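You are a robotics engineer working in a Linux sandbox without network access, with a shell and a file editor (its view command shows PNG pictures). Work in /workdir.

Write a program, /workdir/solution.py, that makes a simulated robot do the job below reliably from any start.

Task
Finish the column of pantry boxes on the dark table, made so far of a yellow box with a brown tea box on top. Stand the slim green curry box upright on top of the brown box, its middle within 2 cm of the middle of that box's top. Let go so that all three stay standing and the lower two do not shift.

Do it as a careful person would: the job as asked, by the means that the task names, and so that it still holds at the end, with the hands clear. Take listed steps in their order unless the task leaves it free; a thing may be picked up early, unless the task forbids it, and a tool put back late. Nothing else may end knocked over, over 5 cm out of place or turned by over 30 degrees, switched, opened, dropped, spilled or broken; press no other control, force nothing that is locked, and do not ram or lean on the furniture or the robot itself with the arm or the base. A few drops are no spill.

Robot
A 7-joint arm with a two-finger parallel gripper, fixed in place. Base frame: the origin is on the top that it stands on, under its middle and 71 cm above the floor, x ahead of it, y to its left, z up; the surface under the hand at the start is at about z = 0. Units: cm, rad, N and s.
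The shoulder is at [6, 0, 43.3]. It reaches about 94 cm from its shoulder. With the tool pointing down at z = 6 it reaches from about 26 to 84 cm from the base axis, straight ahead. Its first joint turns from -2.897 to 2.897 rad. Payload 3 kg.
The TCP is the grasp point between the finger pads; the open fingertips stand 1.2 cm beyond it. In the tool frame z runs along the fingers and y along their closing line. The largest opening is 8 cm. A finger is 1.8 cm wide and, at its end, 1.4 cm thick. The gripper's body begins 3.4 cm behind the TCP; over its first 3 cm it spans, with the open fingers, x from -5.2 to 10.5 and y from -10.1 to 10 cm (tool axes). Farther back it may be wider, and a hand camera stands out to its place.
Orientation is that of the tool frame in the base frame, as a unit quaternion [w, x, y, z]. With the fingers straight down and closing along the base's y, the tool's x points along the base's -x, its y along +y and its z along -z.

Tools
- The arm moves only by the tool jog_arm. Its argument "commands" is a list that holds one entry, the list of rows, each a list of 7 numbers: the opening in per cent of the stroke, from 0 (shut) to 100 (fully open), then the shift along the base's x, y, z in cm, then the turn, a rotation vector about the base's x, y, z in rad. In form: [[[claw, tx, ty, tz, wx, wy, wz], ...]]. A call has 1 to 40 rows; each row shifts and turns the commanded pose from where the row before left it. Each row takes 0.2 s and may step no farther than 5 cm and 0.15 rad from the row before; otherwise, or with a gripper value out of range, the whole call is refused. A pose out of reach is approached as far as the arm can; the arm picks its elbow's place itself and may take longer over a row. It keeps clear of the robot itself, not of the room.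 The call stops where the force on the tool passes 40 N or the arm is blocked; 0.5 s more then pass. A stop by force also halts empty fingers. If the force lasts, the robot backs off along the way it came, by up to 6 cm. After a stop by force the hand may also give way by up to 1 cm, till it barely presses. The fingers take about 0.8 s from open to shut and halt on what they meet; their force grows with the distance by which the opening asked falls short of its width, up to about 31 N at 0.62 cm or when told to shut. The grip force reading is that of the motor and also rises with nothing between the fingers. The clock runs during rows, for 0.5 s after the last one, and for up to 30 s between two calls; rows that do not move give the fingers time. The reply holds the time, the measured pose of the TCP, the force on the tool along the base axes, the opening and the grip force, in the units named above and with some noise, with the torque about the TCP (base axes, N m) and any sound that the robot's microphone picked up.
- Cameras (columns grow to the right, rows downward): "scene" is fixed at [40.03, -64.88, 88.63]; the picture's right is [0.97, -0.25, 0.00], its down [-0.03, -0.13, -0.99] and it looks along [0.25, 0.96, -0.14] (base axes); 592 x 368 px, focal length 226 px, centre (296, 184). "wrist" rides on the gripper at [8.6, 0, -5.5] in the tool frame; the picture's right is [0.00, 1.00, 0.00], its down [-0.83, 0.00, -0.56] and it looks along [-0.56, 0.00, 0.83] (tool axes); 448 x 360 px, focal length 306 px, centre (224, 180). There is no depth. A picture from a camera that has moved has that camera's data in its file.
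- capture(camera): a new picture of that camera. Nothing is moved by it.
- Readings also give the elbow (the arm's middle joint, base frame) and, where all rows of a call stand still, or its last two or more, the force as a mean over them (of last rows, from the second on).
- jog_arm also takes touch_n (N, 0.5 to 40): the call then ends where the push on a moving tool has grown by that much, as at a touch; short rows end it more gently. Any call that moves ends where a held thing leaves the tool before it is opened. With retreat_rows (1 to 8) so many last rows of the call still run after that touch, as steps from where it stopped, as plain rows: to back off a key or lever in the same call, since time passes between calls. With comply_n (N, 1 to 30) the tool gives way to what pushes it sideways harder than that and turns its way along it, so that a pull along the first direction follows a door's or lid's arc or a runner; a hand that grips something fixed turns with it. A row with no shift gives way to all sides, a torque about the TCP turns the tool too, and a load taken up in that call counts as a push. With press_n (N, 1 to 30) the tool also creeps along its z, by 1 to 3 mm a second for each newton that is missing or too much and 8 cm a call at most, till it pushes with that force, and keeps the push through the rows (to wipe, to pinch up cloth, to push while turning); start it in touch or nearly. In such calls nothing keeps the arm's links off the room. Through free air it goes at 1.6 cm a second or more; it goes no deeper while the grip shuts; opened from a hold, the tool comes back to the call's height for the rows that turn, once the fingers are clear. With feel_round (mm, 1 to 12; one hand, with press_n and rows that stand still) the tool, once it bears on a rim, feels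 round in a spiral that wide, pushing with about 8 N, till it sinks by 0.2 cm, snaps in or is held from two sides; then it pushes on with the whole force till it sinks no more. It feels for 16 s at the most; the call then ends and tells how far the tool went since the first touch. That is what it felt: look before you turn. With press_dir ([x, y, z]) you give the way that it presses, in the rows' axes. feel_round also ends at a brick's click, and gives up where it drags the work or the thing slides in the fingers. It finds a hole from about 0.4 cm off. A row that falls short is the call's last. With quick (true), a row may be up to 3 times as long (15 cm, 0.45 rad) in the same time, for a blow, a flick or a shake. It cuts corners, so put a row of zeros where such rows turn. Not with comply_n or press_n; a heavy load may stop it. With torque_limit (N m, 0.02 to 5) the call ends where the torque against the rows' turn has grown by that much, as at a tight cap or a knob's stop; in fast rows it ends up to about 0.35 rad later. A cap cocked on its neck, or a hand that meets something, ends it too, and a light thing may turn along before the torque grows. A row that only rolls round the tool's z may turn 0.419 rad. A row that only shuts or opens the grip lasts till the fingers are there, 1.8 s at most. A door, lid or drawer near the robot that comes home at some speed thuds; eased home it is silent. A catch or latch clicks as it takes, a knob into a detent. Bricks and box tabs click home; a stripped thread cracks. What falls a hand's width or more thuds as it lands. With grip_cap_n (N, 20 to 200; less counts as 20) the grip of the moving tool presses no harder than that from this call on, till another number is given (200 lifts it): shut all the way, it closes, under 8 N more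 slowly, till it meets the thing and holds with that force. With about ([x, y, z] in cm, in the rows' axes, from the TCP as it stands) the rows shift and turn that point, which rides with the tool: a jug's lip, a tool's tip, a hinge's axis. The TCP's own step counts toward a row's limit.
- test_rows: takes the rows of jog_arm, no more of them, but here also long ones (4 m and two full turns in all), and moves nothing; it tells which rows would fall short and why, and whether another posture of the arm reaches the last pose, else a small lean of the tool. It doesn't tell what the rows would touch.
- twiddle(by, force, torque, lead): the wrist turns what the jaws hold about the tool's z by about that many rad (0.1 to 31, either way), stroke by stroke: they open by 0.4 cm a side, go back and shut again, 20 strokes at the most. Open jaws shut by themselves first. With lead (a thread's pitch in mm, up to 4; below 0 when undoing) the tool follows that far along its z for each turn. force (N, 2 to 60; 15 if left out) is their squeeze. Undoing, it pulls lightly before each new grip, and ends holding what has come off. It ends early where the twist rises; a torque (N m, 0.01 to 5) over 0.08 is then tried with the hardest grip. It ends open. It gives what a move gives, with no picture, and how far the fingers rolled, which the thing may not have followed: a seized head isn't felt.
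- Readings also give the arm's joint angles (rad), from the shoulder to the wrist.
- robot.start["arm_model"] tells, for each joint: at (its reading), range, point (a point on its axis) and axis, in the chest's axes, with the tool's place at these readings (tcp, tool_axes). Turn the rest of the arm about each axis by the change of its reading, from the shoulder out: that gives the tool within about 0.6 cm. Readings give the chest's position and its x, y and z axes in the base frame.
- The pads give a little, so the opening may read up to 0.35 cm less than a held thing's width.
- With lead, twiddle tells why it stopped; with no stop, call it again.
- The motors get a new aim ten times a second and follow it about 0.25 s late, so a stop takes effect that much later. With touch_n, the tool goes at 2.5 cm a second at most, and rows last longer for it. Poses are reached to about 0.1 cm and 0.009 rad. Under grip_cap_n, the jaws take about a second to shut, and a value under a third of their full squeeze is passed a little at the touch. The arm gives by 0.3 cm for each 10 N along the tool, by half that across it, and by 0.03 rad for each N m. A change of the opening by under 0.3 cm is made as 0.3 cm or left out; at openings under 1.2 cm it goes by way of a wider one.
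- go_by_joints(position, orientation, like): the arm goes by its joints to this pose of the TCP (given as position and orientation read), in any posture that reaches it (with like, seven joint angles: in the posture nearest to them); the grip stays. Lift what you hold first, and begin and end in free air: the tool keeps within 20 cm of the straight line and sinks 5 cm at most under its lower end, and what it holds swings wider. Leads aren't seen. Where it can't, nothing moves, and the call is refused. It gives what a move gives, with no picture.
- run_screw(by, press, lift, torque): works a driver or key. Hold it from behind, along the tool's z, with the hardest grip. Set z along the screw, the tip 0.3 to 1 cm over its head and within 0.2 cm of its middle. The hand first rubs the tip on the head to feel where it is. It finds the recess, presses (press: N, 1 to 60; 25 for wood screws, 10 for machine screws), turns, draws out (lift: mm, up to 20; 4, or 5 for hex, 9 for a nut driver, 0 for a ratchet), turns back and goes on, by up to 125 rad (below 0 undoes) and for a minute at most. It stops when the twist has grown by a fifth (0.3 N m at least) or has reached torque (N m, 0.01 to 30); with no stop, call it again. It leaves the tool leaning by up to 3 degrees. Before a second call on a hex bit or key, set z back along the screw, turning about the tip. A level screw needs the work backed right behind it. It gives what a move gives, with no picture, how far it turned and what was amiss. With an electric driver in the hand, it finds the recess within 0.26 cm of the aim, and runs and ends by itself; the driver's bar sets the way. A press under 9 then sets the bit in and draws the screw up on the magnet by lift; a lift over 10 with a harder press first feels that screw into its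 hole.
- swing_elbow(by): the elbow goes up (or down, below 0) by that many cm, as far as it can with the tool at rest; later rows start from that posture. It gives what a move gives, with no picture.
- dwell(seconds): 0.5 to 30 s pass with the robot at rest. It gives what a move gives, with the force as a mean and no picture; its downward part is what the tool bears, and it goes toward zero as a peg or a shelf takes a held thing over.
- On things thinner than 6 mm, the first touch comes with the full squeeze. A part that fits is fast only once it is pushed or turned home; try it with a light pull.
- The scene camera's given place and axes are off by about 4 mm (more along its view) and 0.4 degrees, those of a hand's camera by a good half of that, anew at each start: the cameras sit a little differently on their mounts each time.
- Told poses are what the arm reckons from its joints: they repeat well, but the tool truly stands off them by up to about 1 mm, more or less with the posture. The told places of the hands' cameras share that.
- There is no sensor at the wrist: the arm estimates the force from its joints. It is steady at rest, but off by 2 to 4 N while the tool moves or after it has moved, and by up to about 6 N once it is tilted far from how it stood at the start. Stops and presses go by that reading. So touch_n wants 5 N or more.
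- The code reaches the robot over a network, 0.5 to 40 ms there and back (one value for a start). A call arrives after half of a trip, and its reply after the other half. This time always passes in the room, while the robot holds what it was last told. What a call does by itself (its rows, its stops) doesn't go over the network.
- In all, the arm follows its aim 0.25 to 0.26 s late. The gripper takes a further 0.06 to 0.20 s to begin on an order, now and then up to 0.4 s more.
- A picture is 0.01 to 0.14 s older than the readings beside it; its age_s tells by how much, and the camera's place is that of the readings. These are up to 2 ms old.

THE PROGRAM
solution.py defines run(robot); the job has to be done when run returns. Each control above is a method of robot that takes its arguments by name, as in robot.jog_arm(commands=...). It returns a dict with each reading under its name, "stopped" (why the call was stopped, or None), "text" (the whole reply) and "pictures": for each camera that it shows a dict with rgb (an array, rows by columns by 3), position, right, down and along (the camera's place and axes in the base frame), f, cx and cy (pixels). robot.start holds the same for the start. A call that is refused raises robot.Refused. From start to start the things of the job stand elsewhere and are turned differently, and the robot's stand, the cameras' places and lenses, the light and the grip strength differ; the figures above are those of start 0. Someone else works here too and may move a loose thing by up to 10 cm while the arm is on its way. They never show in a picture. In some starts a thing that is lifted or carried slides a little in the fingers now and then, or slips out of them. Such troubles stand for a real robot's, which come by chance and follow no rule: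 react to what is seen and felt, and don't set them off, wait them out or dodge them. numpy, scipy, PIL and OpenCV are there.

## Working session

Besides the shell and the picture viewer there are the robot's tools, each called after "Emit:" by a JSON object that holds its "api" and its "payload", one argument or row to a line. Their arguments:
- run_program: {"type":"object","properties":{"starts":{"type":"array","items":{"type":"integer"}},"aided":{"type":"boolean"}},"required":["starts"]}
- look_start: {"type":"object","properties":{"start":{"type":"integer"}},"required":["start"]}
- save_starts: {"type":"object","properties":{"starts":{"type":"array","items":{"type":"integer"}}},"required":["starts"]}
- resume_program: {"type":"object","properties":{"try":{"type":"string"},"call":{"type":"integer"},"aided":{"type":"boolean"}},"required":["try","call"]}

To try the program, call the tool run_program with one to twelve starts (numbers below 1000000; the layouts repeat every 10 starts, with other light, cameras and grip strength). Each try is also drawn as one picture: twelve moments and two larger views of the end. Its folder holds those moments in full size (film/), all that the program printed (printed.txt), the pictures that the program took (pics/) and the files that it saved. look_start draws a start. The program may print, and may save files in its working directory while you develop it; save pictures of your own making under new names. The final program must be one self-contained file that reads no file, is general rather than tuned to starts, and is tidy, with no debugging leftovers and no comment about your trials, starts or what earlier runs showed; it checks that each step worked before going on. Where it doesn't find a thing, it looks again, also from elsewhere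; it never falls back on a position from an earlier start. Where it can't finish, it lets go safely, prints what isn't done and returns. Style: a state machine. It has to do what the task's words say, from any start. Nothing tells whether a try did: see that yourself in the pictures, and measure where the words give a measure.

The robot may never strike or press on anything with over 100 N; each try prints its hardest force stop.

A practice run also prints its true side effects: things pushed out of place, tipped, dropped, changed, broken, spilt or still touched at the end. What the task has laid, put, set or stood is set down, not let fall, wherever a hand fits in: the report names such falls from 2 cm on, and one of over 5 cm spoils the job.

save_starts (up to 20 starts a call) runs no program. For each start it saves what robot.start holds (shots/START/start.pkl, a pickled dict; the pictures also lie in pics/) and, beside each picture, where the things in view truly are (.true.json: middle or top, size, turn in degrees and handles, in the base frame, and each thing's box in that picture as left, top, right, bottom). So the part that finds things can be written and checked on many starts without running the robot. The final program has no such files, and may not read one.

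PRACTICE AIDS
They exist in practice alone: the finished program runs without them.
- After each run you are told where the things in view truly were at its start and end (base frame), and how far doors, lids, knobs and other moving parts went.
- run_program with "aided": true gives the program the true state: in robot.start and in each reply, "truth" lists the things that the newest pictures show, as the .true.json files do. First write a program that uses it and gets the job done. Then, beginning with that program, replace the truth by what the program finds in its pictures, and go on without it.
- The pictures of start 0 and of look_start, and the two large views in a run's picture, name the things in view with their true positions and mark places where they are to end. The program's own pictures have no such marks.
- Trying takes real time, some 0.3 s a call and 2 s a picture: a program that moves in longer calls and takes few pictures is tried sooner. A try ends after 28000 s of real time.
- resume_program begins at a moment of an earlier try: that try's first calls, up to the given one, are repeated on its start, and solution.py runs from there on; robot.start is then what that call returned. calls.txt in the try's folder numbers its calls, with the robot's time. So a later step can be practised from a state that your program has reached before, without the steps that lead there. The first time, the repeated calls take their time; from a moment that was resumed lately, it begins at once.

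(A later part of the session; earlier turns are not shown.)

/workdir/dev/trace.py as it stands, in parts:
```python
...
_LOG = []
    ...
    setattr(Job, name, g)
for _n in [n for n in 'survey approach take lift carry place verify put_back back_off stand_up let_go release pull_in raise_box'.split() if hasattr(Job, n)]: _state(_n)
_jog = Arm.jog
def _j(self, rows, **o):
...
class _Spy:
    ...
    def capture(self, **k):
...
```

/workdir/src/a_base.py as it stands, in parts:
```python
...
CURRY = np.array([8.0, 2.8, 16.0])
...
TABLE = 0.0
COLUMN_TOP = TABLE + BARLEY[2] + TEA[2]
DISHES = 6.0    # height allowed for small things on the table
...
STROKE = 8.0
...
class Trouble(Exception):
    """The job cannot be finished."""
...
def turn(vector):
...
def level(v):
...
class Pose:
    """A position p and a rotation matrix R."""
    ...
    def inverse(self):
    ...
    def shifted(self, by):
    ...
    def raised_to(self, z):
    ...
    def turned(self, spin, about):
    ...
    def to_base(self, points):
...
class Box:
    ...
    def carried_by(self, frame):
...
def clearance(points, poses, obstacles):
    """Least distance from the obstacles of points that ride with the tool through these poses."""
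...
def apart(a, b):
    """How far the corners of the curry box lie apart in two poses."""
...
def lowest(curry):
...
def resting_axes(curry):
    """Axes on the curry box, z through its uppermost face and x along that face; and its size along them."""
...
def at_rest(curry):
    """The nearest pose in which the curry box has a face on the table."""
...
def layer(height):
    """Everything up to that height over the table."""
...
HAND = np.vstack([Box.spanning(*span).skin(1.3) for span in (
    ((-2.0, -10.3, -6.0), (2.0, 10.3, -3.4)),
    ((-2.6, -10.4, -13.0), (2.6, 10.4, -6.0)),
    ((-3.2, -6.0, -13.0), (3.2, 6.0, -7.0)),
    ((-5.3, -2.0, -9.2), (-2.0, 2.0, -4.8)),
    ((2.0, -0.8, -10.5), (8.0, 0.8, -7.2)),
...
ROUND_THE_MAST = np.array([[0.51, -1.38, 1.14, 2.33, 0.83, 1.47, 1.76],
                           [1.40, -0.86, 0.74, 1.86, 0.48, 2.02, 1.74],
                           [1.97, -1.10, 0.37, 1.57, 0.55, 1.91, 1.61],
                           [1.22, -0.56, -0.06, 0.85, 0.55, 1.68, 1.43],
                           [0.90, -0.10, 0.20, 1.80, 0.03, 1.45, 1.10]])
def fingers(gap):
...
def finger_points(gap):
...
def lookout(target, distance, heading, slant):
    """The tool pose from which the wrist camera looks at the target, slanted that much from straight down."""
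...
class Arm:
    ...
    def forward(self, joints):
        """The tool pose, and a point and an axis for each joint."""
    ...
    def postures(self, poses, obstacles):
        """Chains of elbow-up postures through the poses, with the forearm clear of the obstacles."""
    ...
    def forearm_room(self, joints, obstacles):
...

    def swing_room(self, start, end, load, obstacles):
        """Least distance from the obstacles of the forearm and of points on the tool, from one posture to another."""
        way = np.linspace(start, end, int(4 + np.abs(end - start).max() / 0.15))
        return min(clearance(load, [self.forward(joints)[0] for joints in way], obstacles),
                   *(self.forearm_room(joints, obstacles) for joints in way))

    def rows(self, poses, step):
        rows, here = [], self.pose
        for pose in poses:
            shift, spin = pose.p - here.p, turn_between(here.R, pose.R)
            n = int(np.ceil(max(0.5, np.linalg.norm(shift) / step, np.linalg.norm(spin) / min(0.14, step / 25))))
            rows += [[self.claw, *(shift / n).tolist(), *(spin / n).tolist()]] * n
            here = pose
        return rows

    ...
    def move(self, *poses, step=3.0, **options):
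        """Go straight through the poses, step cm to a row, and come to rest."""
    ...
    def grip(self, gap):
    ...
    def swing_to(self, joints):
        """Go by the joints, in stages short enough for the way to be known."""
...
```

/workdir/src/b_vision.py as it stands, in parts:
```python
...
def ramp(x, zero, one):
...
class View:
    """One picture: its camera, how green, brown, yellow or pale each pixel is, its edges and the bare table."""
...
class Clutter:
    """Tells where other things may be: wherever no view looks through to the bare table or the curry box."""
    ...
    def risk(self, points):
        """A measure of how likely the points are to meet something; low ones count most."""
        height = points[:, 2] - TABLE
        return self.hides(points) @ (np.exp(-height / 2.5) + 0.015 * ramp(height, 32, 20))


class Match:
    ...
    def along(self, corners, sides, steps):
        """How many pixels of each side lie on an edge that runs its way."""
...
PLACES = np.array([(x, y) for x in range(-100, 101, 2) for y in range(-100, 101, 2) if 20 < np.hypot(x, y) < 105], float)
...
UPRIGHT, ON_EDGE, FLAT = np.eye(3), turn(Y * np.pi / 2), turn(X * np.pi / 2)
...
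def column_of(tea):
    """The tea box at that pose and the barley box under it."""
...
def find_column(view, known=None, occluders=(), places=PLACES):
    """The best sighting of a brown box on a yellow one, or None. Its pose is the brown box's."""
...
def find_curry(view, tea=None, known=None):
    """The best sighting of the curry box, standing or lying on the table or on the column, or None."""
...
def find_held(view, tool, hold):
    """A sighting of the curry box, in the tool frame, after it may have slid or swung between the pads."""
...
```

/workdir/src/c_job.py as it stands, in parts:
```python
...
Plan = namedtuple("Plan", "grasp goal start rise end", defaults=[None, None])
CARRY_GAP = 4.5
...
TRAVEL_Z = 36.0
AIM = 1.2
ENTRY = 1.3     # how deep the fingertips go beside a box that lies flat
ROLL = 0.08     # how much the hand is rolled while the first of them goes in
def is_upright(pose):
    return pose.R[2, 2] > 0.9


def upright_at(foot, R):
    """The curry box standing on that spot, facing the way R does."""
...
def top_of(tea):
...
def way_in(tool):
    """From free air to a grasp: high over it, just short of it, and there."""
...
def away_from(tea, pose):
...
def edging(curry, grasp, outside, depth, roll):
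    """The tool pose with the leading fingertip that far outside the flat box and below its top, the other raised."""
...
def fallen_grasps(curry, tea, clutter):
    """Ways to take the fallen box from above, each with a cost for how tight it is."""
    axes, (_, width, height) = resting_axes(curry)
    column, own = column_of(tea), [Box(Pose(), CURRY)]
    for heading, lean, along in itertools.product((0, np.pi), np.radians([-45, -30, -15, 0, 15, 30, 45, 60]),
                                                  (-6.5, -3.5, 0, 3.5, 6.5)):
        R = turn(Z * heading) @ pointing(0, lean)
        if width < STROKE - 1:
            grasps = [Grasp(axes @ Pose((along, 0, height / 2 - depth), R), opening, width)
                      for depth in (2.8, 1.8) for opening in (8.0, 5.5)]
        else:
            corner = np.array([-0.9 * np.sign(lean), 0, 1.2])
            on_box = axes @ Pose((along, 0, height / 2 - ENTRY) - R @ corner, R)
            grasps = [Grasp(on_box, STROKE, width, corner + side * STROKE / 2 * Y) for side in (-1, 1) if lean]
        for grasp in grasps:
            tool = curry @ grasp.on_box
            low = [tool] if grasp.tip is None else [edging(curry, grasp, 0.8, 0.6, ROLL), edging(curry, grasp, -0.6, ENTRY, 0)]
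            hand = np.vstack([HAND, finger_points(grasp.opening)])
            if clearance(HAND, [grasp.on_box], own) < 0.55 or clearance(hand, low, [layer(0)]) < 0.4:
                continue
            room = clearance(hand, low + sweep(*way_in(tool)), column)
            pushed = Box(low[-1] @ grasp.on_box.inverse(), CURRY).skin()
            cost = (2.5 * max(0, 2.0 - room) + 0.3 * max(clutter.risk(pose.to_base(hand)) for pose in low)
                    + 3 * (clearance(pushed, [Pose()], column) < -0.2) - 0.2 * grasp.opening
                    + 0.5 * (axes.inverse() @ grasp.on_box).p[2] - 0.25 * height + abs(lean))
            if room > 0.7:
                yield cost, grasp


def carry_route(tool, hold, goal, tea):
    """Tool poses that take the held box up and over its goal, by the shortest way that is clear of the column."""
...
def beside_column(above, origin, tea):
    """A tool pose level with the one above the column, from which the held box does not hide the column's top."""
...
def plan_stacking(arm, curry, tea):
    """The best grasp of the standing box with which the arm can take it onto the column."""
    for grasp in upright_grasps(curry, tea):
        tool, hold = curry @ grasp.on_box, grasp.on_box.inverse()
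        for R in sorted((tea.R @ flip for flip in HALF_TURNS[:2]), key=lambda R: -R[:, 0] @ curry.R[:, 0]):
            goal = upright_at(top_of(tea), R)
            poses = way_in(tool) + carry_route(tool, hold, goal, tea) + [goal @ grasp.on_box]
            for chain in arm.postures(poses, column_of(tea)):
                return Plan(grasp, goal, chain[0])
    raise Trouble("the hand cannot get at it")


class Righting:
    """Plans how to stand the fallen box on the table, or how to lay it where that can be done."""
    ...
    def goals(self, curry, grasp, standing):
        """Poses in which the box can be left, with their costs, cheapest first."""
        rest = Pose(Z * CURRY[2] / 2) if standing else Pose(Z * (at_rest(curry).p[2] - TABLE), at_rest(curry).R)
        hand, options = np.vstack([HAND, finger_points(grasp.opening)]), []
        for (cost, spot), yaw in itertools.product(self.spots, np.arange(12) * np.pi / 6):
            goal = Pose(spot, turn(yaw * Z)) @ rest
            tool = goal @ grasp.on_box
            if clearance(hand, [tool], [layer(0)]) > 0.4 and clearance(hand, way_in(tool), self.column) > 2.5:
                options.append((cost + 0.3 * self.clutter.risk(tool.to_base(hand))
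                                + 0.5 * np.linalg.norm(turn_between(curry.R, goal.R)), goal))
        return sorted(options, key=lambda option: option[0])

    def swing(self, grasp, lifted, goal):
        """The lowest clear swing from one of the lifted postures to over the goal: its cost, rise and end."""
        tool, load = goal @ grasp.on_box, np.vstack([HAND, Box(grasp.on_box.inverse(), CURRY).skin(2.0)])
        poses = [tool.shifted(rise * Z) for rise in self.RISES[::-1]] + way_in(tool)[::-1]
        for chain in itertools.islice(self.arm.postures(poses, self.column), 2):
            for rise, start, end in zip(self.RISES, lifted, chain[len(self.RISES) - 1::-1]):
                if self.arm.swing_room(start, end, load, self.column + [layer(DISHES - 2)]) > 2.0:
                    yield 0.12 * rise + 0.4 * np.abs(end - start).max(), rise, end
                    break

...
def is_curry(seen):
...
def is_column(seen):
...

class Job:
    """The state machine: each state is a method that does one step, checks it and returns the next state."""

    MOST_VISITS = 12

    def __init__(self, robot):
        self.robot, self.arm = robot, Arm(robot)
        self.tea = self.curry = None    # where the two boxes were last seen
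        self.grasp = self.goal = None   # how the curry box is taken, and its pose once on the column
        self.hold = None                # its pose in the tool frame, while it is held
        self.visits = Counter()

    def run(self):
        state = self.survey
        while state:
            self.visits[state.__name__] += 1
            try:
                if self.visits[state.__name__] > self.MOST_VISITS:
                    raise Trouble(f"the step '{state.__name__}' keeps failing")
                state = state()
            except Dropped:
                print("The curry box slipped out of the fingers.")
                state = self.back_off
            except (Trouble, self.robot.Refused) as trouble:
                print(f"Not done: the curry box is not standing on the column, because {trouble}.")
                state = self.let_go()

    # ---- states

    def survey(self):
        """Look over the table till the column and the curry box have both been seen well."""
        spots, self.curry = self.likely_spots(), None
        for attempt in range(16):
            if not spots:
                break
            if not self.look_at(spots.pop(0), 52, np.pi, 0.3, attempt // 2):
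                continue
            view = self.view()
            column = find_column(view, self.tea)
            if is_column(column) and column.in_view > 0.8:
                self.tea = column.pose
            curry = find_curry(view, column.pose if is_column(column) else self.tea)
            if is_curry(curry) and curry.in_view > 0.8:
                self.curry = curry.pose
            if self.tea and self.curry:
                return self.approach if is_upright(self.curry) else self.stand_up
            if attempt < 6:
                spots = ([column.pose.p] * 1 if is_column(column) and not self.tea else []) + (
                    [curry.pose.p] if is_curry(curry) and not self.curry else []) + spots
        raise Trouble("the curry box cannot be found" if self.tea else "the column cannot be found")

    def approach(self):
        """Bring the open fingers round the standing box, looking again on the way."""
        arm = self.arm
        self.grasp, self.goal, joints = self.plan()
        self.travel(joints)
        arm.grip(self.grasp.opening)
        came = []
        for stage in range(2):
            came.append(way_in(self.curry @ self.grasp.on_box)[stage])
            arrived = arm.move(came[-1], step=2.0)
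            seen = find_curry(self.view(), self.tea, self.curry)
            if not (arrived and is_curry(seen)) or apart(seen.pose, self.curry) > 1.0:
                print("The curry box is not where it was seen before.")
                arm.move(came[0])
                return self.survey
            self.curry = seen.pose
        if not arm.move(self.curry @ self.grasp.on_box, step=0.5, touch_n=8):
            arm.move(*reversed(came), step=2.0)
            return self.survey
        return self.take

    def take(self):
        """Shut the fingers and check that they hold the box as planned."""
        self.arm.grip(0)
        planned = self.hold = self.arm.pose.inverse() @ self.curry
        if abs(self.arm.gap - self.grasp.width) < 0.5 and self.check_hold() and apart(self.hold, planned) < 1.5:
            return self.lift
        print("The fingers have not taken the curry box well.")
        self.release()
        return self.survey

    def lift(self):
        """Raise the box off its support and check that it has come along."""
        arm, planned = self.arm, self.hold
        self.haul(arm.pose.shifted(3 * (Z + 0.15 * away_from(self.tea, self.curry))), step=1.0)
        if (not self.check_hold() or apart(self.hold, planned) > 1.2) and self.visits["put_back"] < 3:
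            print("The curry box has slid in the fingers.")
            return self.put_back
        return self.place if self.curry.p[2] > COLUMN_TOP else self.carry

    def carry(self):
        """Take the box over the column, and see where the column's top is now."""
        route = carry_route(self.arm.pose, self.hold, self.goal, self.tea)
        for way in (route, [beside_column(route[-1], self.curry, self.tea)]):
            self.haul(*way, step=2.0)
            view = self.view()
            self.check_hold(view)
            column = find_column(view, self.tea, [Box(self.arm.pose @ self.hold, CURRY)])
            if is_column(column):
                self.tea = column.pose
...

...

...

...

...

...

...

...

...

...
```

```bash
cd /workdir && python - <<'E'
s=open('src/a_base.py').read()
a=s.index('    def swing_room'); b=s.index('    def rows(self')
s=s[:a]+'''    def swing_is_clear(self, start, end, load, obstacles):
        """Whether the forearm and the points on the tool stay off the obstacles from one posture to another."""
        way = np.linspace(start, end, int(3 + (np.abs(end - start) * (35, 35, 25, 25, 12, 12, 5)).max()))
        return all(clearance(load, [self.forward(joints)[0]], obstacles) > 2.0
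                   and self.forearm_room(joints, obstacles) > 1.0 for joints in way)

'''+s[b:]
open('src/a_base.py','w').write(s)
s=open('src/b_vision.py').read()
s=s.replace("0.015 * ramp(height, 32, 20)","0.03 * ramp(height, 32, 20)")
open('src/b_vision.py','w').write(s)

s=open('src/c_job.py').read()
s=s.replace("if self.arm.swing_room(start, end, load, self.column + [layer(DISHES - 2)]) > 2.0:","if self.arm.swing_is_clear(start, end, load, self.column + [layer(DISHES - 2)]):")
s=s.replace("axes, (_, width, height) = resting_axes(curry)","axes, (length, width, height) = resting_axes(curry)")
s=s.replace("(-6.5, -3.5, 0, 3.5, 6.5)):","np.array([-1, -0.5, 0, 0.5, 1]) * (length / 2 - 1.5)):")
s=s.replace("    return pose.R[2, 2] > 0.9\n","    return pose.R[2, 2] > 0.999\n")
s=s.replace('''        rest = Pose(Z * CURRY[2] / 2) if standing else Pose(Z * (at_rest(curry).p[2] - TABLE), at_rest(curry).R)
''','''        rest = at_rest(Pose(R=UPRIGHT if standing else curry.R if abs(curry.R[2, 2]) < 0.7 else ON_EDGE))
''').replace("goal = Pose(spot, turn(yaw * Z)) @ rest","goal = Pose(level(spot), turn(yaw * Z)) @ rest")
a=s.index('class Job:')
s=s[:a]+'''class Job:
    """The state machine: each state is a method that does one step, checks it and returns the next state."""

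    MOST_VISITS = 20

    def __init__(self, robot):
        self.robot, self.arm = robot, Arm(robot)
        self.tea = self.curry = None    # where the two boxes were last seen
        self.clutter = None             # where other things may be, once the curry box has fallen
        self.plan = None                # how the curry box is taken, and where it goes
        self.hold = None                # its pose in the tool frame, while it is held
        self.visits = Counter()

    def run(self):
        state = self.survey
        while state:
            self.visits[state.__name__] += 1
            try:
                if self.visits[state.__name__] > self.MOST_VISITS:
                    raise Trouble(f"the step '{state.__name__}' keeps failing")
                state = state()
            except Dropped:
                print("The curry box slipped out of the fingers.")
                state = self.back_off
            except (Trouble, self.robot.Refused) as trouble:
                print(f"Not done: the curry box is not standing on the column, because {trouble}.")
                state = self.let_go()

    # ---- states

    def survey(self):
        """Look over the table till the column and the curry box have both been seen well."""
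        spots, self.curry = self.likely_spots(), None
        for attempt in range(16):
            if not spots:
                break
            if not self.look_at(spots.pop(0), 52, np.pi, 0.3, attempt // 2):
                continue
            view = self.view()
            column = find_column(view, self.tea)
            if is_column(column) and column.in_view > 0.8:
                self.tea = column.pose
            curry = find_curry(view, column.pose if is_column(column) else self.tea)
            if is_curry(curry) and curry.in_view > 0.8:
                self.curry = curry.pose
            if self.tea and self.curry:
                return self.inspect if self.visits["back_off"] or not is_upright(self.curry) else self.approach
            if attempt < 6:
                spots = [seen.pose.p for seen, wanted in ((column, is_column(column) and not self.tea),
                                                          (curry, is_curry(curry) and not self.curry)) if wanted] + spots
        raise Trouble("the curry box cannot be found" if self.tea else "the column cannot be found")

    def inspect(self):
        """Look at a box that has fallen from more sides, to see how it lies and what is around it."""
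        views = [self.view()]
        for variant in (1, 2):
            if self.look_at(self.curry.p, 46, np.pi, 0.3, variant):
                views.append(self.view())
        self.curry = find_fallen(views, self.tea, self.curry)
        self.clutter = Clutter(views, self.curry)
        return self.approach

    def approach(self):
        """Choose a grasp and bring the open fingers round the box, looking again on the way."""
        arm = self.arm
        if is_upright(self.curry):
            self.plan = plan_stacking(arm, self.curry, self.tea)
        else:
            self.plan = Righting(arm, self.tea, self.clutter).plan(self.curry, 7 + 3 * self.visits["turn_over"])
        if not self.plan:
            raise Trouble("the hand cannot get at it")
        grasp, came = self.plan.grasp, []
        self.travel(self.plan.start)
        arm.grip(grasp.opening)
        for stage in range(2):
            came.append(way_in(self.curry @ grasp.on_box)[stage])
            arrived = arm.move(came[-1], step=2.0)
            seen = find_curry(self.view(), self.tea, self.curry)
            if not (arrived and is_curry(seen)) or apart(seen.pose, self.curry) > 1.0:
                print("The curry box is not where it was seen before.")
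                arm.move(came[0])
                return self.survey
            self.curry = seen.pose
        if arm.move(self.curry @ grasp.on_box, step=0.5, touch_n=8) if grasp.tip is None else self.edge_in():
            return self.take
        print("The fingers did not get round the curry box.")
        arm.move(*reversed(came), step=2.0)
        return self.survey

    def take(self):
        """Shut the fingers and check that they hold the box as planned."""
        self.arm.grip(0)
        planned = self.hold = self.arm.pose.inverse() @ self.curry
        if abs(self.arm.gap - self.plan.grasp.width) < 0.5 and self.check_hold() and apart(self.hold, planned) < 1.5:
            return self.lift
        print("The fingers have not taken the curry box well.")
        self.release()
        return self.survey

    def lift(self):
        """Raise the box off its support and check that it has come along."""
        arm, planned = self.arm, self.hold
        self.haul(arm.pose.shifted(3 * (Z + 0.15 * away_from(self.tea, self.curry))), step=1.0)
        if (not self.check_hold() or apart(self.hold, planned) > 1.2) and self.visits["put_back"] < 5:
            print("The curry box has slid in the fingers.")
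            return self.put_back
        return self.turn_over if self.plan.rise else self.place if self.curry.p[2] > COLUMN_TOP else self.carry

    def turn_over(self):
        """Swing the fallen box round to its planned pose on the table, and leave it there."""
        plan = self.plan
        self.haul((self.curry @ plan.grasp.on_box).shifted(plan.rise * Z), step=2.0)
        arrived = self.arm.swing_to(plan.end)
        self.check_grip()
        if not arrived:
            raise Trouble("the arm cannot turn it over")
        self.curry = plan.goal
        self.haul((plan.goal @ self.hold.inverse()).shifted(CARRY_GAP * Z), step=2.0)
        self.set_down(plan.goal)
        self.release()
        return self.survey

    def carry(self):
        """Take the box over the column, and see where the column's top is now."""
        route = carry_route(self.arm.pose, self.hold, self.plan.goal, self.tea)
        for way in (route, [beside_column(route[-1], self.curry, self.tea)]):
            self.haul(*way, step=2.0)
            view = self.view()
            self.check_hold(view)
            column = find_column(view, self.tea, [Box(self.arm.pose @ self.hold, CURRY)])
            if is_column(column):
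                self.tea = column.pose
                return self.place
        print("The column is not where it was seen before.")
        self.haul(route[1], route[0], step=2.0)
        self.tea = None
        return self.put_back

    def place(self):
        """Set the box down on the middle of the brown box, and let go."""
        goal = upright_at(top_of(self.tea), self.plan.goal.R)
        self.haul((goal @ self.hold.inverse()).shifted(CARRY_GAP * Z), step=2.0)
        self.set_down(goal)
        self.release()
        return self.verify

    def verify(self):
        """Look at the finished column; take the box again if it stands too far off the middle."""
        for attempt in range(3):
            if not self.look_at(top_of(self.tea) + 3 * Z, 38, np.pi - 0.7, 0.65, attempt):
                continue
            view = self.view()
            curry = find_curry(view, self.tea, upright_at(top_of(self.tea), self.plan.goal.R))
            if not (is_curry(curry) and is_upright(curry.pose) and curry.pose.p[2] > COLUMN_TOP):
                continue
            column = find_column(view, self.tea, [Box(curry.pose, CURRY)])
            if is_column(column):
                self.tea = column.pose
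            self.curry = curry.pose
            off = np.linalg.norm(level(self.curry.p - self.tea.p))
            if off > AIM and (self.visits["verify"] < 3 or off > 2.0):
                return self.approach
            print(f"Done: the curry box stands on the brown box, {off:.1f} cm from the middle of its top.")
            return None
        return self.survey

    def put_back(self):
        """Set the box down where it came from, so as to take it afresh."""
        self.set_down(self.curry)
        self.release()
        return self.survey

    def back_off(self):
        """Take the empty hand out of the way of a box that has slipped."""
        self.hold = None
        self.arm.grip(self.plan.grasp.opening)
        self.arm.move(self.arm.pose.shifted(6 * Z).raised_to(TRAVEL_Z))
        return self.survey

    def let_go(self):
        """Leave things safe: whatever is held is set down, and the hand is raised."""
        try:
            if self.hold:
                self.set_down(self.curry)
                self.release()
            self.arm.move(self.arm.pose.raised_to(TRAVEL_Z))
        except (Trouble, Dropped, self.robot.Refused) as trouble:
            print(f"The hand could not be cleared: {trouble!r}")

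    # ---- looking

    def view(self):
        picture = self.robot.capture(camera="wrist")["pictures"]["wrist"]
        return View(picture, [finger.carried_by(self.arm.pose) for finger in fingers(self.arm.gap)])

    def likely_spots(self):
        """Where to look: where the scene camera sees the boxes, around them, then all over the table."""
        fresh = self.visits["survey"] > 1
        view = View((self.robot.capture(camera="scene") if fresh else self.robot.start)["pictures"]["scene"])
        seen = find_curry(view, self.tea)
        curry, tea = seen.pose if is_curry(seen) else self.curry, self.tea
        if curry and not tea:
            seen = find_column(view, places=PLACES[np.linalg.norm(PLACES - curry.p[:2], axis=1) < 45])
            tea = seen.pose if seen and seen.edges > 0.7 else None
        known = [pose.p for pose in (curry, tea) if pose]
        spots = [np.mean(known, 0)] + [known[0] + 22 * way for way in (0 * X, Y, -Y, -X)] if known else []
        return spots + [turn(azimuth * Z) @ (62, 0, 10) for azimuth in (1.0, 1.5, 0.5, 0.0, -0.5)]

    def look_at(self, target, distance, heading, slant, variant):
        """Point the wrist camera at the target; each variant prefers another side. False if out of reach."""
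        azimuth = np.arctan2(target[1], target[0])
        sides = [(heading, slant), (azimuth, slant + 0.3), (azimuth + np.pi / 2, slant)]
        for heading, tilt in sides[variant % 3:] + sides[:variant % 3]:
            pose = lookout(target, distance, heading, tilt).raised_to(COLUMN_TOP + CURRY[2] + 6)
            for joints, in self.arm.postures([pose], []):
                self.travel(joints)
                self.arm.move(self.arm.pose)
                return True
        return False

    def check_hold(self, view=None):
        """Measure how the box sits in the fingers. False if the picture does not tell."""
        seen = find_held(view or self.view(), self.arm.pose, self.hold)
        if seen.colours > 0.4:
            self.hold = seen.pose
        return seen.colours > 0.4

    def check_grip(self):
        if self.arm.gap < self.plan.grasp.width - 0.8 or "left the tool" in (self.arm.reading["stopped"] or ""):
            raise Dropped

    # ---- moving

    def travel(self, joints):
        """Take the empty hand to a posture, over the top of everything."""
        arm = self.arm
        obstacles = (column_of(self.tea) if self.tea else []) + ([Box(self.curry, CURRY)] if self.curry else [])
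        for _ in range(3):
            path = [arm.forward(between)[0] for between in np.linspace(arm.joints, joints, 32)]
            hand = np.vstack([HAND, finger_points(arm.gap)])
            if clearance(hand, path, obstacles) > 2.5 and min(pose.p[2] for pose in path) > TRAVEL_Z - 4:
                break
            arm.move(arm.pose.shifted(6 * Z))
        if arm.swing_to(joints):
            return
        if self.tea or not all(arm.swing_to(posture) for posture in [*ROUND_THE_MAST, joints]):
            raise Trouble("the arm is blocked")

    def edge_in(self):
        """Get the fingers down both sides of the flat box, which is as wide as they open. True if they are.

        One fingertip goes down beside it till the other feels its top. The first then pushes it along,
        which leaves the second just clear of its far edge, and the hand rolls level and presses down.
        """
        arm, curry, grasp = self.arm, self.curry, self.plan.grasp

        def depth():
            up = curry.R @ resting_axes(curry)[0].R[:, 2]
            return ENTRY + ((curry @ grasp.on_box).to_base(grasp.tip) - arm.pose.to_base(grasp.tip)) @ up

        arm.move(edging(curry, grasp, 0.8, -1.2, ROLL), step=1.0)
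        if arm.move(edging(curry, grasp, 0.8, 1.6, ROLL), step=0.15, touch_n=7):
            return False
        top = depth() - ROLL * STROKE
        arm.move(edging(curry, grasp, 0.8, top + 0.33, ROLL), edging(curry, grasp, -0.4, top + 0.33, ROLL), step=0.3)
        arm.move(edging(curry, grasp, -0.55, top + 0.33, 0), step=0.1, touch_n=25)
        arm.move(edging(curry, grasp, -0.55, top + ENTRY + 0.2, 0), step=0.2, touch_n=25)
        self.curry = arm.pose @ grasp.on_box.inverse()
        return depth() - top > 0.7

    def haul(self, *poses, step, touch_n=None):
        """Move with the box in the fingers. True if a touch ended the move."""
        arrived = self.arm.move(*poses, step=step, **({"touch_n": touch_n} if touch_n else {}))
        self.check_grip()
        if not arrived and not touch_n:
            raise Trouble("the arm cannot go on with it")
        return not arrived

    def set_down(self, goal):
        """Lower the held box to the goal till its support is felt."""
        arm = self.arm
        for _ in range(6):
            self.check_hold()
            tool = goal @ self.hold.inverse()
            height = arm.pose.p[2] - tool.p[2]
            if height > 2.0:
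                touched = self.haul(tool.shifted(height * Z), tool.shifted(1.2 * Z), step=0.4, touch_n=8)
            else:
                touched = self.haul(tool.shifted(height * Z), tool.shifted(-1.2 * Z), step=0.15, touch_n=5)
            if touched:
                self.check_hold()
                if lowest(arm.pose @ self.hold) < lowest(goal) + 0.9:
                    return
        raise Trouble("no support is felt under it")

    def release(self):
        """Open the fingers and draw them off the box."""
        arm = self.arm
        arm.grip(self.plan.grasp.opening)
        self.curry, self.hold = arm.pose @ self.hold, None
        if self.plan.grasp.tip is not None:
            self.twist_off()
        high, near, _ = way_in(arm.pose)
        arm.move(near, step=1.0)
        arm.move(high)

    def twist_off(self):
        """Open pads still rub on a box as wide as the stroke: twist them to and fro as they rise, so that it stays."""
        arm = self.arm
        for strokes in (20, 36, 60):
            start = arm.pose
            pad = start.to_base(self.plan.grasp.tip * (0.6, 0, 0.75))
            arm.move(*[start.turned(0.14 * (-1) ** k * start.R[:, 1], pad).shifted(3.2 * k / strokes * Z)
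                       for k in range(strokes)], start.shifted(3.2 * Z), step=3.5)
            seen = find_held(self.view(), arm.pose, start.shifted(1.6 * Z).inverse() @ self.curry)
            raised = lowest(arm.pose @ seen.pose) - lowest(self.curry)
            if raised < 0.8 or seen.colours < 0.4:
                return
            arm.move(arm.pose.shifted(-raised * Z), step=0.3, touch_n=8)


def run(robot):
    Job(robot).run()
'''
s=s.replace('''                return Plan(grasp, goal, chain[0])
    raise Trouble("the hand cannot get at it")
''','''                return Plan(grasp, goal, chain[0])
    return None
''').replace('can take it onto the column."""','can take it onto the column, or None."""')
open('src/c_job.py','w').write(s)

s=open('dev/trace.py').read()
s=s.replace("back_off stand_up let_go release pull_in raise_box","back_off inspect turn_over edge_in twist_off let_go release pull_in")
s=s.replace("_jog = Arm.jog",'''_ff = find_fallen
def find_fallen(*a):
    r = _ff(*a); _LOG.append(f"   find_fallen {r.p} top{r.R[:,2]} front{r.R[:,1]}"); return r
_pl = Righting.plan
def _p(self, curry, lay):
    r = _pl(self, curry, lay)
    if lay: _LOG.append(f"   PLAN {r and (r.grasp.on_box.p, r.grasp.on_box.R[:,2], r.grasp.tip, 'goal', r.goal.p, r.goal.R[:,2], r.goal.R[:,1], r.rise, r.start, r.end)}".replace('array',''))
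    return r
Righting.plan = _p
_jog = Arm.jog''')
open('dev/trace.py','w').write(s)
E
cat > mk.sh <<'E'
cd /workdir; cat src/[abc]_*.py dev/trace.py > solution.py; python -m pyflakes solution.py 2>/dev/null; python -c "import ast;ast.parse(open('solution.py').read())"
E
sh mk.sh; for s in 023_start220 023_start221 023_start211; do tail -2 runs/$s/calls.txt | tr '\n' ';'; done
```

```text
23 31.0 s capture;24 33.5 s jog_arm;67 88.9 s capture;68 91.8 s jog_arm;23 31.0 s capture;24 33.0 s jog_arm;
```

Emit:
{"api": "resume_program", "payload": {
  "try": "023_start218",
  "call": 25,
  "aided": true
}}

```text
start 218: the program crashed; ended at 37 s after 0 calls; force stops 0; side effects: curry tipped; picture: runs/034_start218/film.png
truly, at the start (base frame, cm): curry roux box middle [21.8, 68.7, 8.0], turned 180.0 degrees; roasted tea box middle [30.0, 50.0, 21.0], turned 180.0 degrees
truly, at the end (base frame, cm): curry roux box middle [29.9, 66.5, 1.4], turned -180.0 degrees; roasted tea box middle [30.0, 50.0, 21.0], turned 180.0 degrees
Traceback (most recent call last):
  File "solution.py", line 1215, in run
    try: Job(_Spy(robot)).run()
         ~~~~~~~~~~~~~~~~~~~~^^
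  File "solution.py", line 864, in run
    state = state()
  File "solution.py", line 1185, in g
    return f(self, *a, **k)
  File "solution.py", line 876, in survey
    spots, self.curry = self.likely_spots(), None
                        ~~~~~~~~~~~~~~~~~^^
  File "solution.py", line 1042, in likely_spots
    view = View((self.robot.capture(camera="scene") if fresh else self.robot.start)["pictures"]["scene"])
                ~~~~~~~~~~~~~~~~~~~~~~~~~~~~~~~~~~~~~~~~~~~~~~~~~~~~~~~~~~~~~~~~~~~~~~~~~~~~~~~^^^^^^^^^
KeyError: 'scene'
```

```bash
cd /workdir && cat src/a_base.py
```

```text
"""Stand the green curry box upright on the brown tea box that tops the column.

The three boxes are found by fitting models of them to the camera pictures. A state machine
(class Job) picks the curry box up, sets it down by touch and checks the outcome of each step.
Lengths are in cm and angles in rad; poses are in the base frame unless said otherwise.
"""
import itertools
from collections import Counter, namedtuple

import cv2
import numpy as np
from scipy.spatial.transform import Rotation

X, Y, Z = np.eye(3)

# Width, thickness and height of the boxes, and the levels they stand on.
CURRY = np.array([8.0, 2.8, 16.0])
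TEA = np.array([7.5, 6.0, 12.0])
BARLEY = np.array([11.0, 6.0, 15.0])
TABLE = 0.0
COLUMN_TOP = TABLE + BARLEY[2] + TEA[2]
DISHES = 6.0    # height allowed for small things on the table

DOWN = np.diag([-1.0, 1.0, -1.0])
STROKE = 8.0
CAMERA_AT = np.array([8.6, 0.0, -5.5])
CAMERA_LEAN = np.radians(34.0)
CAMERA_ALONG = np.array([-np.sin(CAMERA_LEAN), 0.0, np.cos(CAMERA_LEAN)])


class Trouble(Exception):
    """The job cannot be finished."""


class Dropped(Exception):
    """The curry box is no longer between the fingers."""


# ---------------------------------------------------------------- geometry

def turn(vector):
    return Rotation.from_rotvec(vector).as_matrix()


def turn_between(a, b):
    return Rotation.from_matrix(b @ a.T).as_rotvec()


def unit(v):
    return v / max(np.linalg.norm(v), 1e-9)


def level(v):
    return v * (1, 1, 0)


class Pose:
    """A position p and a rotation matrix R."""

    def __init__(self, p=(0, 0, 0), R=np.eye(3)):
        self.p, self.R = np.array(p, float), np.array(R, float)

    def __matmul__(self, other):
        return Pose(self.p + self.R @ other.p, self.R @ other.R)

    def inverse(self):
        return Pose(-self.R.T @ self.p, self.R.T)

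    def shifted(self, by):
        return Pose(self.p + by, self.R)

    def backed(self, by):
        return self.shifted(-by * self.R[:, 2])

    def raised_to(self, z):
        return self.shifted(max(0, z - self.p[2]) * Z)

    def turned(self, spin, about):
        return Pose(about + turn(spin) @ (self.p - about), turn(spin) @ self.R)

    def toward(self, other, share):
        return Pose(self.p + share * (other.p - self.p), turn(share * turn_between(self.R, other.R)) @ self.R)

    def to_base(self, points):
        return points @ self.R.T + self.p

    def to_local(self, points):
        return (points - self.p) @ self.R


def sweep(*poses):
    """Poses at close intervals along the straight ways from each pose to the next."""
    steps = [poses[0]]
    for a, b in zip(poses, poses[1:]):
        n = int(1 + np.linalg.norm(b.p - a.p) / 2 + np.linalg.norm(turn_between(a.R, b.R)) / 0.15)
        steps += [a.toward(b, k / n) for k in range(1, n + 1)]
    return steps


class Box:
    def __init__(self, pose, size):
        self.pose, self.half = pose, np.array(size, float) / 2

    @staticmethod
    def spanning(low, high):
        return Box(Pose(np.add(low, high) / 2), np.subtract(high, low))

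    def carried_by(self, frame):
        return Box(frame @ self.pose, 2 * self.half)

    def corners(self):
        return self.pose.to_base(np.array(list(itertools.product((-1, 1), repeat=3))) * self.half)

    def skin(self, step=1.0):
        axes = [np.linspace(-h, h, int(np.ceil(2 * h / step)) + 1) for h in self.half]
        grid = np.stack(np.meshgrid(*axes), -1).reshape(-1, 3)
        return self.pose.to_base(grid[np.isclose(np.abs(grid), self.half).any(1)])

    def distance(self, points):
        out = np.abs(self.pose.to_local(points)) - self.half
        return np.linalg.norm(np.maximum(out, 0), axis=-1) + np.minimum(out.max(-1), 0)


def clearance(points, poses, obstacles):
    """Least distance from the obstacles of points that ride with the tool through these poses."""
    points = np.vstack([pose.to_base(points) for pose in poses])
    return min((box.distance(points).min() for box in obstacles), default=np.inf)


def apart(a, b):
    """How far the corners of the curry box lie apart in two poses."""
    return np.linalg.norm(Box(a, CURRY).corners() - Box(b, CURRY).corners(), axis=1).max()


def lowest(curry):
    return Box(curry, CURRY).corners()[:, 2].min()


def resting_axes(curry):
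    """Axes on the curry box, z through its uppermost face and x along that face; and its size along them."""
    up = np.argmax(np.abs(curry.R[2]))
    across, along = sorted((k for k in range(3) if k != up), key=lambda k: CURRY[k])
    x, z = np.eye(3)[along], np.eye(3)[up] * np.sign(curry.R[2, up])
    return Pose(R=np.c_[x, np.cross(z, x), z]), CURRY[[along, across, up]]


def at_rest(curry):
    """The nearest pose in which the curry box has a face on the table."""
    axes, size = resting_axes(curry)
    x = curry.R @ axes.R[:, 0]
    return Pose(level(curry.p) + Z * (TABLE + size[2] / 2), turn(Z * np.arctan2(x[1], x[0])) @ axes.R.T)


def layer(height):
    """Everything up to that height over the table."""
    return Box.spanning((-300, -300, -100), (300, 300, TABLE + height))


# ---------------------------------------------------------------- the arm

# Points on the outside of the gripper's body, its camera and the last link, in the tool frame.
HAND = np.vstack([Box.spanning(*span).skin(1.3) for span in (
    ((-2.0, -10.3, -6.0), (2.0, 10.3, -3.4)),
    ((-2.6, -10.4, -13.0), (2.6, 10.4, -6.0)),
    ((-3.2, -6.0, -13.0), (3.2, 6.0, -7.0)),
    ((-5.3, -2.0, -9.2), (-2.0, 2.0, -4.8)),
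    ((2.0, -0.8, -10.5), (8.0, 0.8, -7.2)),
    ((7.6, -1.6, -9.2), (11.4, 1.6, -5.3)),
    ((-3.5, -9.2, -16.3), (3.5, 0.0, -11.5)))]
    + [[4.4 * np.cos(a), 4.4 * np.sin(a), z] for a in np.arange(0, 6.28, 0.3) for z in np.arange(-11.3, -28, -2)])

# Balls round the elbow and forearm: how far back from the wrist, how far out along its hinge, and radius.
FOREARM = np.array([(38, 0, 9.0), (30, 0, 6.5), (23, 0, 6.2), (17, 4.5, 5.0), (12, 7, 4.5), (6, 8.5, 4.5),
                    (0, 8, 5.2), (0, 4, 5.2), (0, -0.5, 5.2)])

# The robot's own mast, and postures that lead the forearm out from behind it.
MAST = Box.spanning((-19.5, 14, 0), (-13, 21, 110))
ROUND_THE_MAST = np.array([[0.51, -1.38, 1.14, 2.33, 0.83, 1.47, 1.76],
                           [1.40, -0.86, 0.74, 1.86, 0.48, 2.02, 1.74],
                           [1.97, -1.10, 0.37, 1.57, 0.55, 1.91, 1.61],
                           [1.22, -0.56, -0.06, 0.85, 0.55, 1.68, 1.43],
                           [0.90, -0.10, 0.20, 1.80, 0.03, 1.45, 1.10]])


def fingers(gap):
    return [Box(Pose((0, side * (gap + thick) / 2, z)), (wide, thick, long))
            for side in (-1, 1) for wide, thick, z, long in ((1.8, 1.4, 0.1, 2.2), (2.1, 2.6, -2.3, 2.6))]


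def finger_points(gap):
    return np.vstack([part.skin() for part in fingers(gap)])


def pointing(heading, lean=0.0):
    """Fingers down, leant about their closing line with the camera going up, then turned about the vertical."""
    return turn(heading * Z) @ turn(lean * Y) @ DOWN


def lookout(target, distance, heading, slant):
    """The tool pose from which the wrist camera looks at the target, slanted that much from straight down."""
    R = pointing(heading, CAMERA_LEAN - slant)
    return Pose(target - R @ (CAMERA_AT + distance * CAMERA_ALONG), R)


class Arm:
    def __init__(self, robot):
        self.robot, self.reading = robot, robot.start
        self.claw = 100.0
        model, chest = robot.start["arm_model"], np.array(robot.start["chest position"])
        self.zero, self.limits = np.array(model["at"]), np.array(model["range"])
        self.points = np.array(model["point"]) + chest
        self.axes = np.array([unit(np.array(axis)) for axis in model["axis"]])
        self.tool = Pose(model["tcp"] + chest, Rotation.from_matrix(np.transpose(model["tool_axes"])).as_matrix())

    @property
    def pose(self):
        w, x, y, z = self.reading["orientation"]
        return Pose(self.reading["position"], Rotation.from_quat([x, y, z, w]).as_matrix())

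    @property
    def joints(self):
        return np.array(self.reading["joint angles"])

    @property
    def gap(self):
        return self.reading["finger_gap"]

    def forward(self, joints):
        """The tool pose, and a point and an axis for each joint."""
        p, R, points, axes = np.zeros(3), np.eye(3), [], []
        for point, axis, spin in zip(self.points, self.axes, turn(self.axes * (joints - self.zero)[:, None])):
            points.append(p + R @ point)
            axes.append(R @ axis)
            p, R = p + R @ (point - spin @ point), R @ spin
        return Pose(p, R) @ self.tool, np.array(points), np.array(axes)

    def posture(self, pose, seed):
        """Joint angles near the seed that reach the pose well inside their ranges, or None."""
        low, high = self.limits[:, 0] + 0.15, self.limits[:, 1] - 0.15
        low[3] = 0.6
        joints = np.clip(seed, low, high)
        for _ in range(50):
            tool, points, axes = self.forward(joints)
            error = np.r_[(pose.p - tool.p) / 30, turn_between(tool.R, pose.R)]
            if np.linalg.norm(error) < 3e-3:
                return joints
            J = np.vstack([np.cross(axes, tool.p - points).T / 30, axes.T])
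            room = np.clip(np.minimum(joints - low, high - joints) / 0.5, 0.05, 1) * (1, 1, 0.3, 1, 1, 1, 1)
            step = room * (J.T @ np.linalg.solve((J * room) @ J.T + 1e-3 * np.eye(6), error))
            joints = np.clip(joints + step * min(1, 0.3 / np.abs(step).max()), low, high)
        return None

    def postures(self, poses, obstacles):
        """Chains of elbow-up postures through the poses, with the forearm clear of the obstacles."""
        if any(np.linalg.norm(pose.backed(21).p - self.points[0]) > 79 for pose in poses):
            return
        azimuth = np.arctan2(poses[0].p[1], poses[0].p[0])
        roll = azimuth - np.arctan2(poses[0].R[1, 1], poses[0].R[0, 1]) + np.pi / 2
        rolls = sorted(roll + 2 * np.pi * np.arange(-1, 2), key=lambda a: abs(a - self.limits[6].mean()))[:2]
        for swivel, wrist in itertools.product((0.0, -0.9, 0.9), rolls):
            chain = [np.array([azimuth - 0.8 * swivel, 0.4, swivel, 1.7, 0.0, 1.2, wrist])]
            for pose in poses:
                joints = self.posture(pose, chain[-1])
                if joints is None or self.forearm_room(joints, obstacles) < 1.5:
                    break
                chain.append(joints)
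            else:
                yield chain[1:]

    def forearm_room(self, joints, obstacles):
        tool, points, axes = self.forward(joints)
        balls = np.vstack([points[5] - FOREARM[:, :1] * axes[4] + FOREARM[:, 1:2] * axes[5],
                           (points[5] + tool.backed(21).p) / 2])
        radii = np.r_[FOREARM[:, 2], 5.2]
        return min((box.distance(balls) - radii).min() for box in [MAST, layer(DISHES), *obstacles])

    def swing_is_clear(self, start, end, load, obstacles):
        """Whether the forearm and the points on the tool stay off the obstacles from one posture to another."""
        way = np.linspace(start, end, int(3 + (np.abs(end - start) * (35, 35, 25, 25, 12, 12, 5)).max()))
        return all(clearance(load, [self.forward(joints)[0]], obstacles) > 2.0
                   and self.forearm_room(joints, obstacles) > 1.0 for joints in way)

    def rows(self, poses, step):
        rows, here = [], self.pose
        for pose in poses:
            shift, spin = pose.p - here.p, turn_between(here.R, pose.R)
            n = int(np.ceil(max(0.5, np.linalg.norm(shift) / step, np.linalg.norm(spin) / min(0.14, step / 25))))
            rows += [[self.claw, *(shift / n).tolist(), *(spin / n).tolist()]] * n
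            here = pose
        return rows

    def jog(self, rows, **options):
        """True if all rows ran."""
        for first in range(0, len(rows), 40):
            self.reading = self.robot.jog_arm(commands=[rows[first:first + 40]], **options)
            if self.reading["stopped"] or "out of reach" in self.reading["text"]:
                return False
        return True

    def move(self, *poses, step=3.0, **options):
        """Go straight through the poses, step cm to a row, and come to rest."""
        return self.jog(self.rows(poses + poses[-1:], step), **options)

    def grip(self, gap):
        self.claw = float(np.clip(100 * gap / STROKE, 0, 100))
        self.jog([[self.claw, 0, 0, 0, 0, 0, 0]] * 2)

    def swing_to(self, joints):
        """Go by the joints, in stages short enough for the way to be known."""
        start = self.joints
        n = int(np.ceil((np.abs(joints - start) / (0.5, 0.5, 0.5, 0.5, 0.5, 0.5, 1.2)).max()))
        for k in range(1, n + 1):
            like = start + (joints - start) * k / n
            tool = self.forward(like)[0]
            x, y, z, w = Rotation.from_matrix(tool.R).as_quat().tolist()
            try:
                self.reading = self.robot.go_by_joints(position=tool.p.tolist(), orientation=[w, x, y, z],
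                                                       like=like.tolist())
            except self.robot.Refused:
                return False
            if self.reading["stopped"]:
                return False
        return True
```

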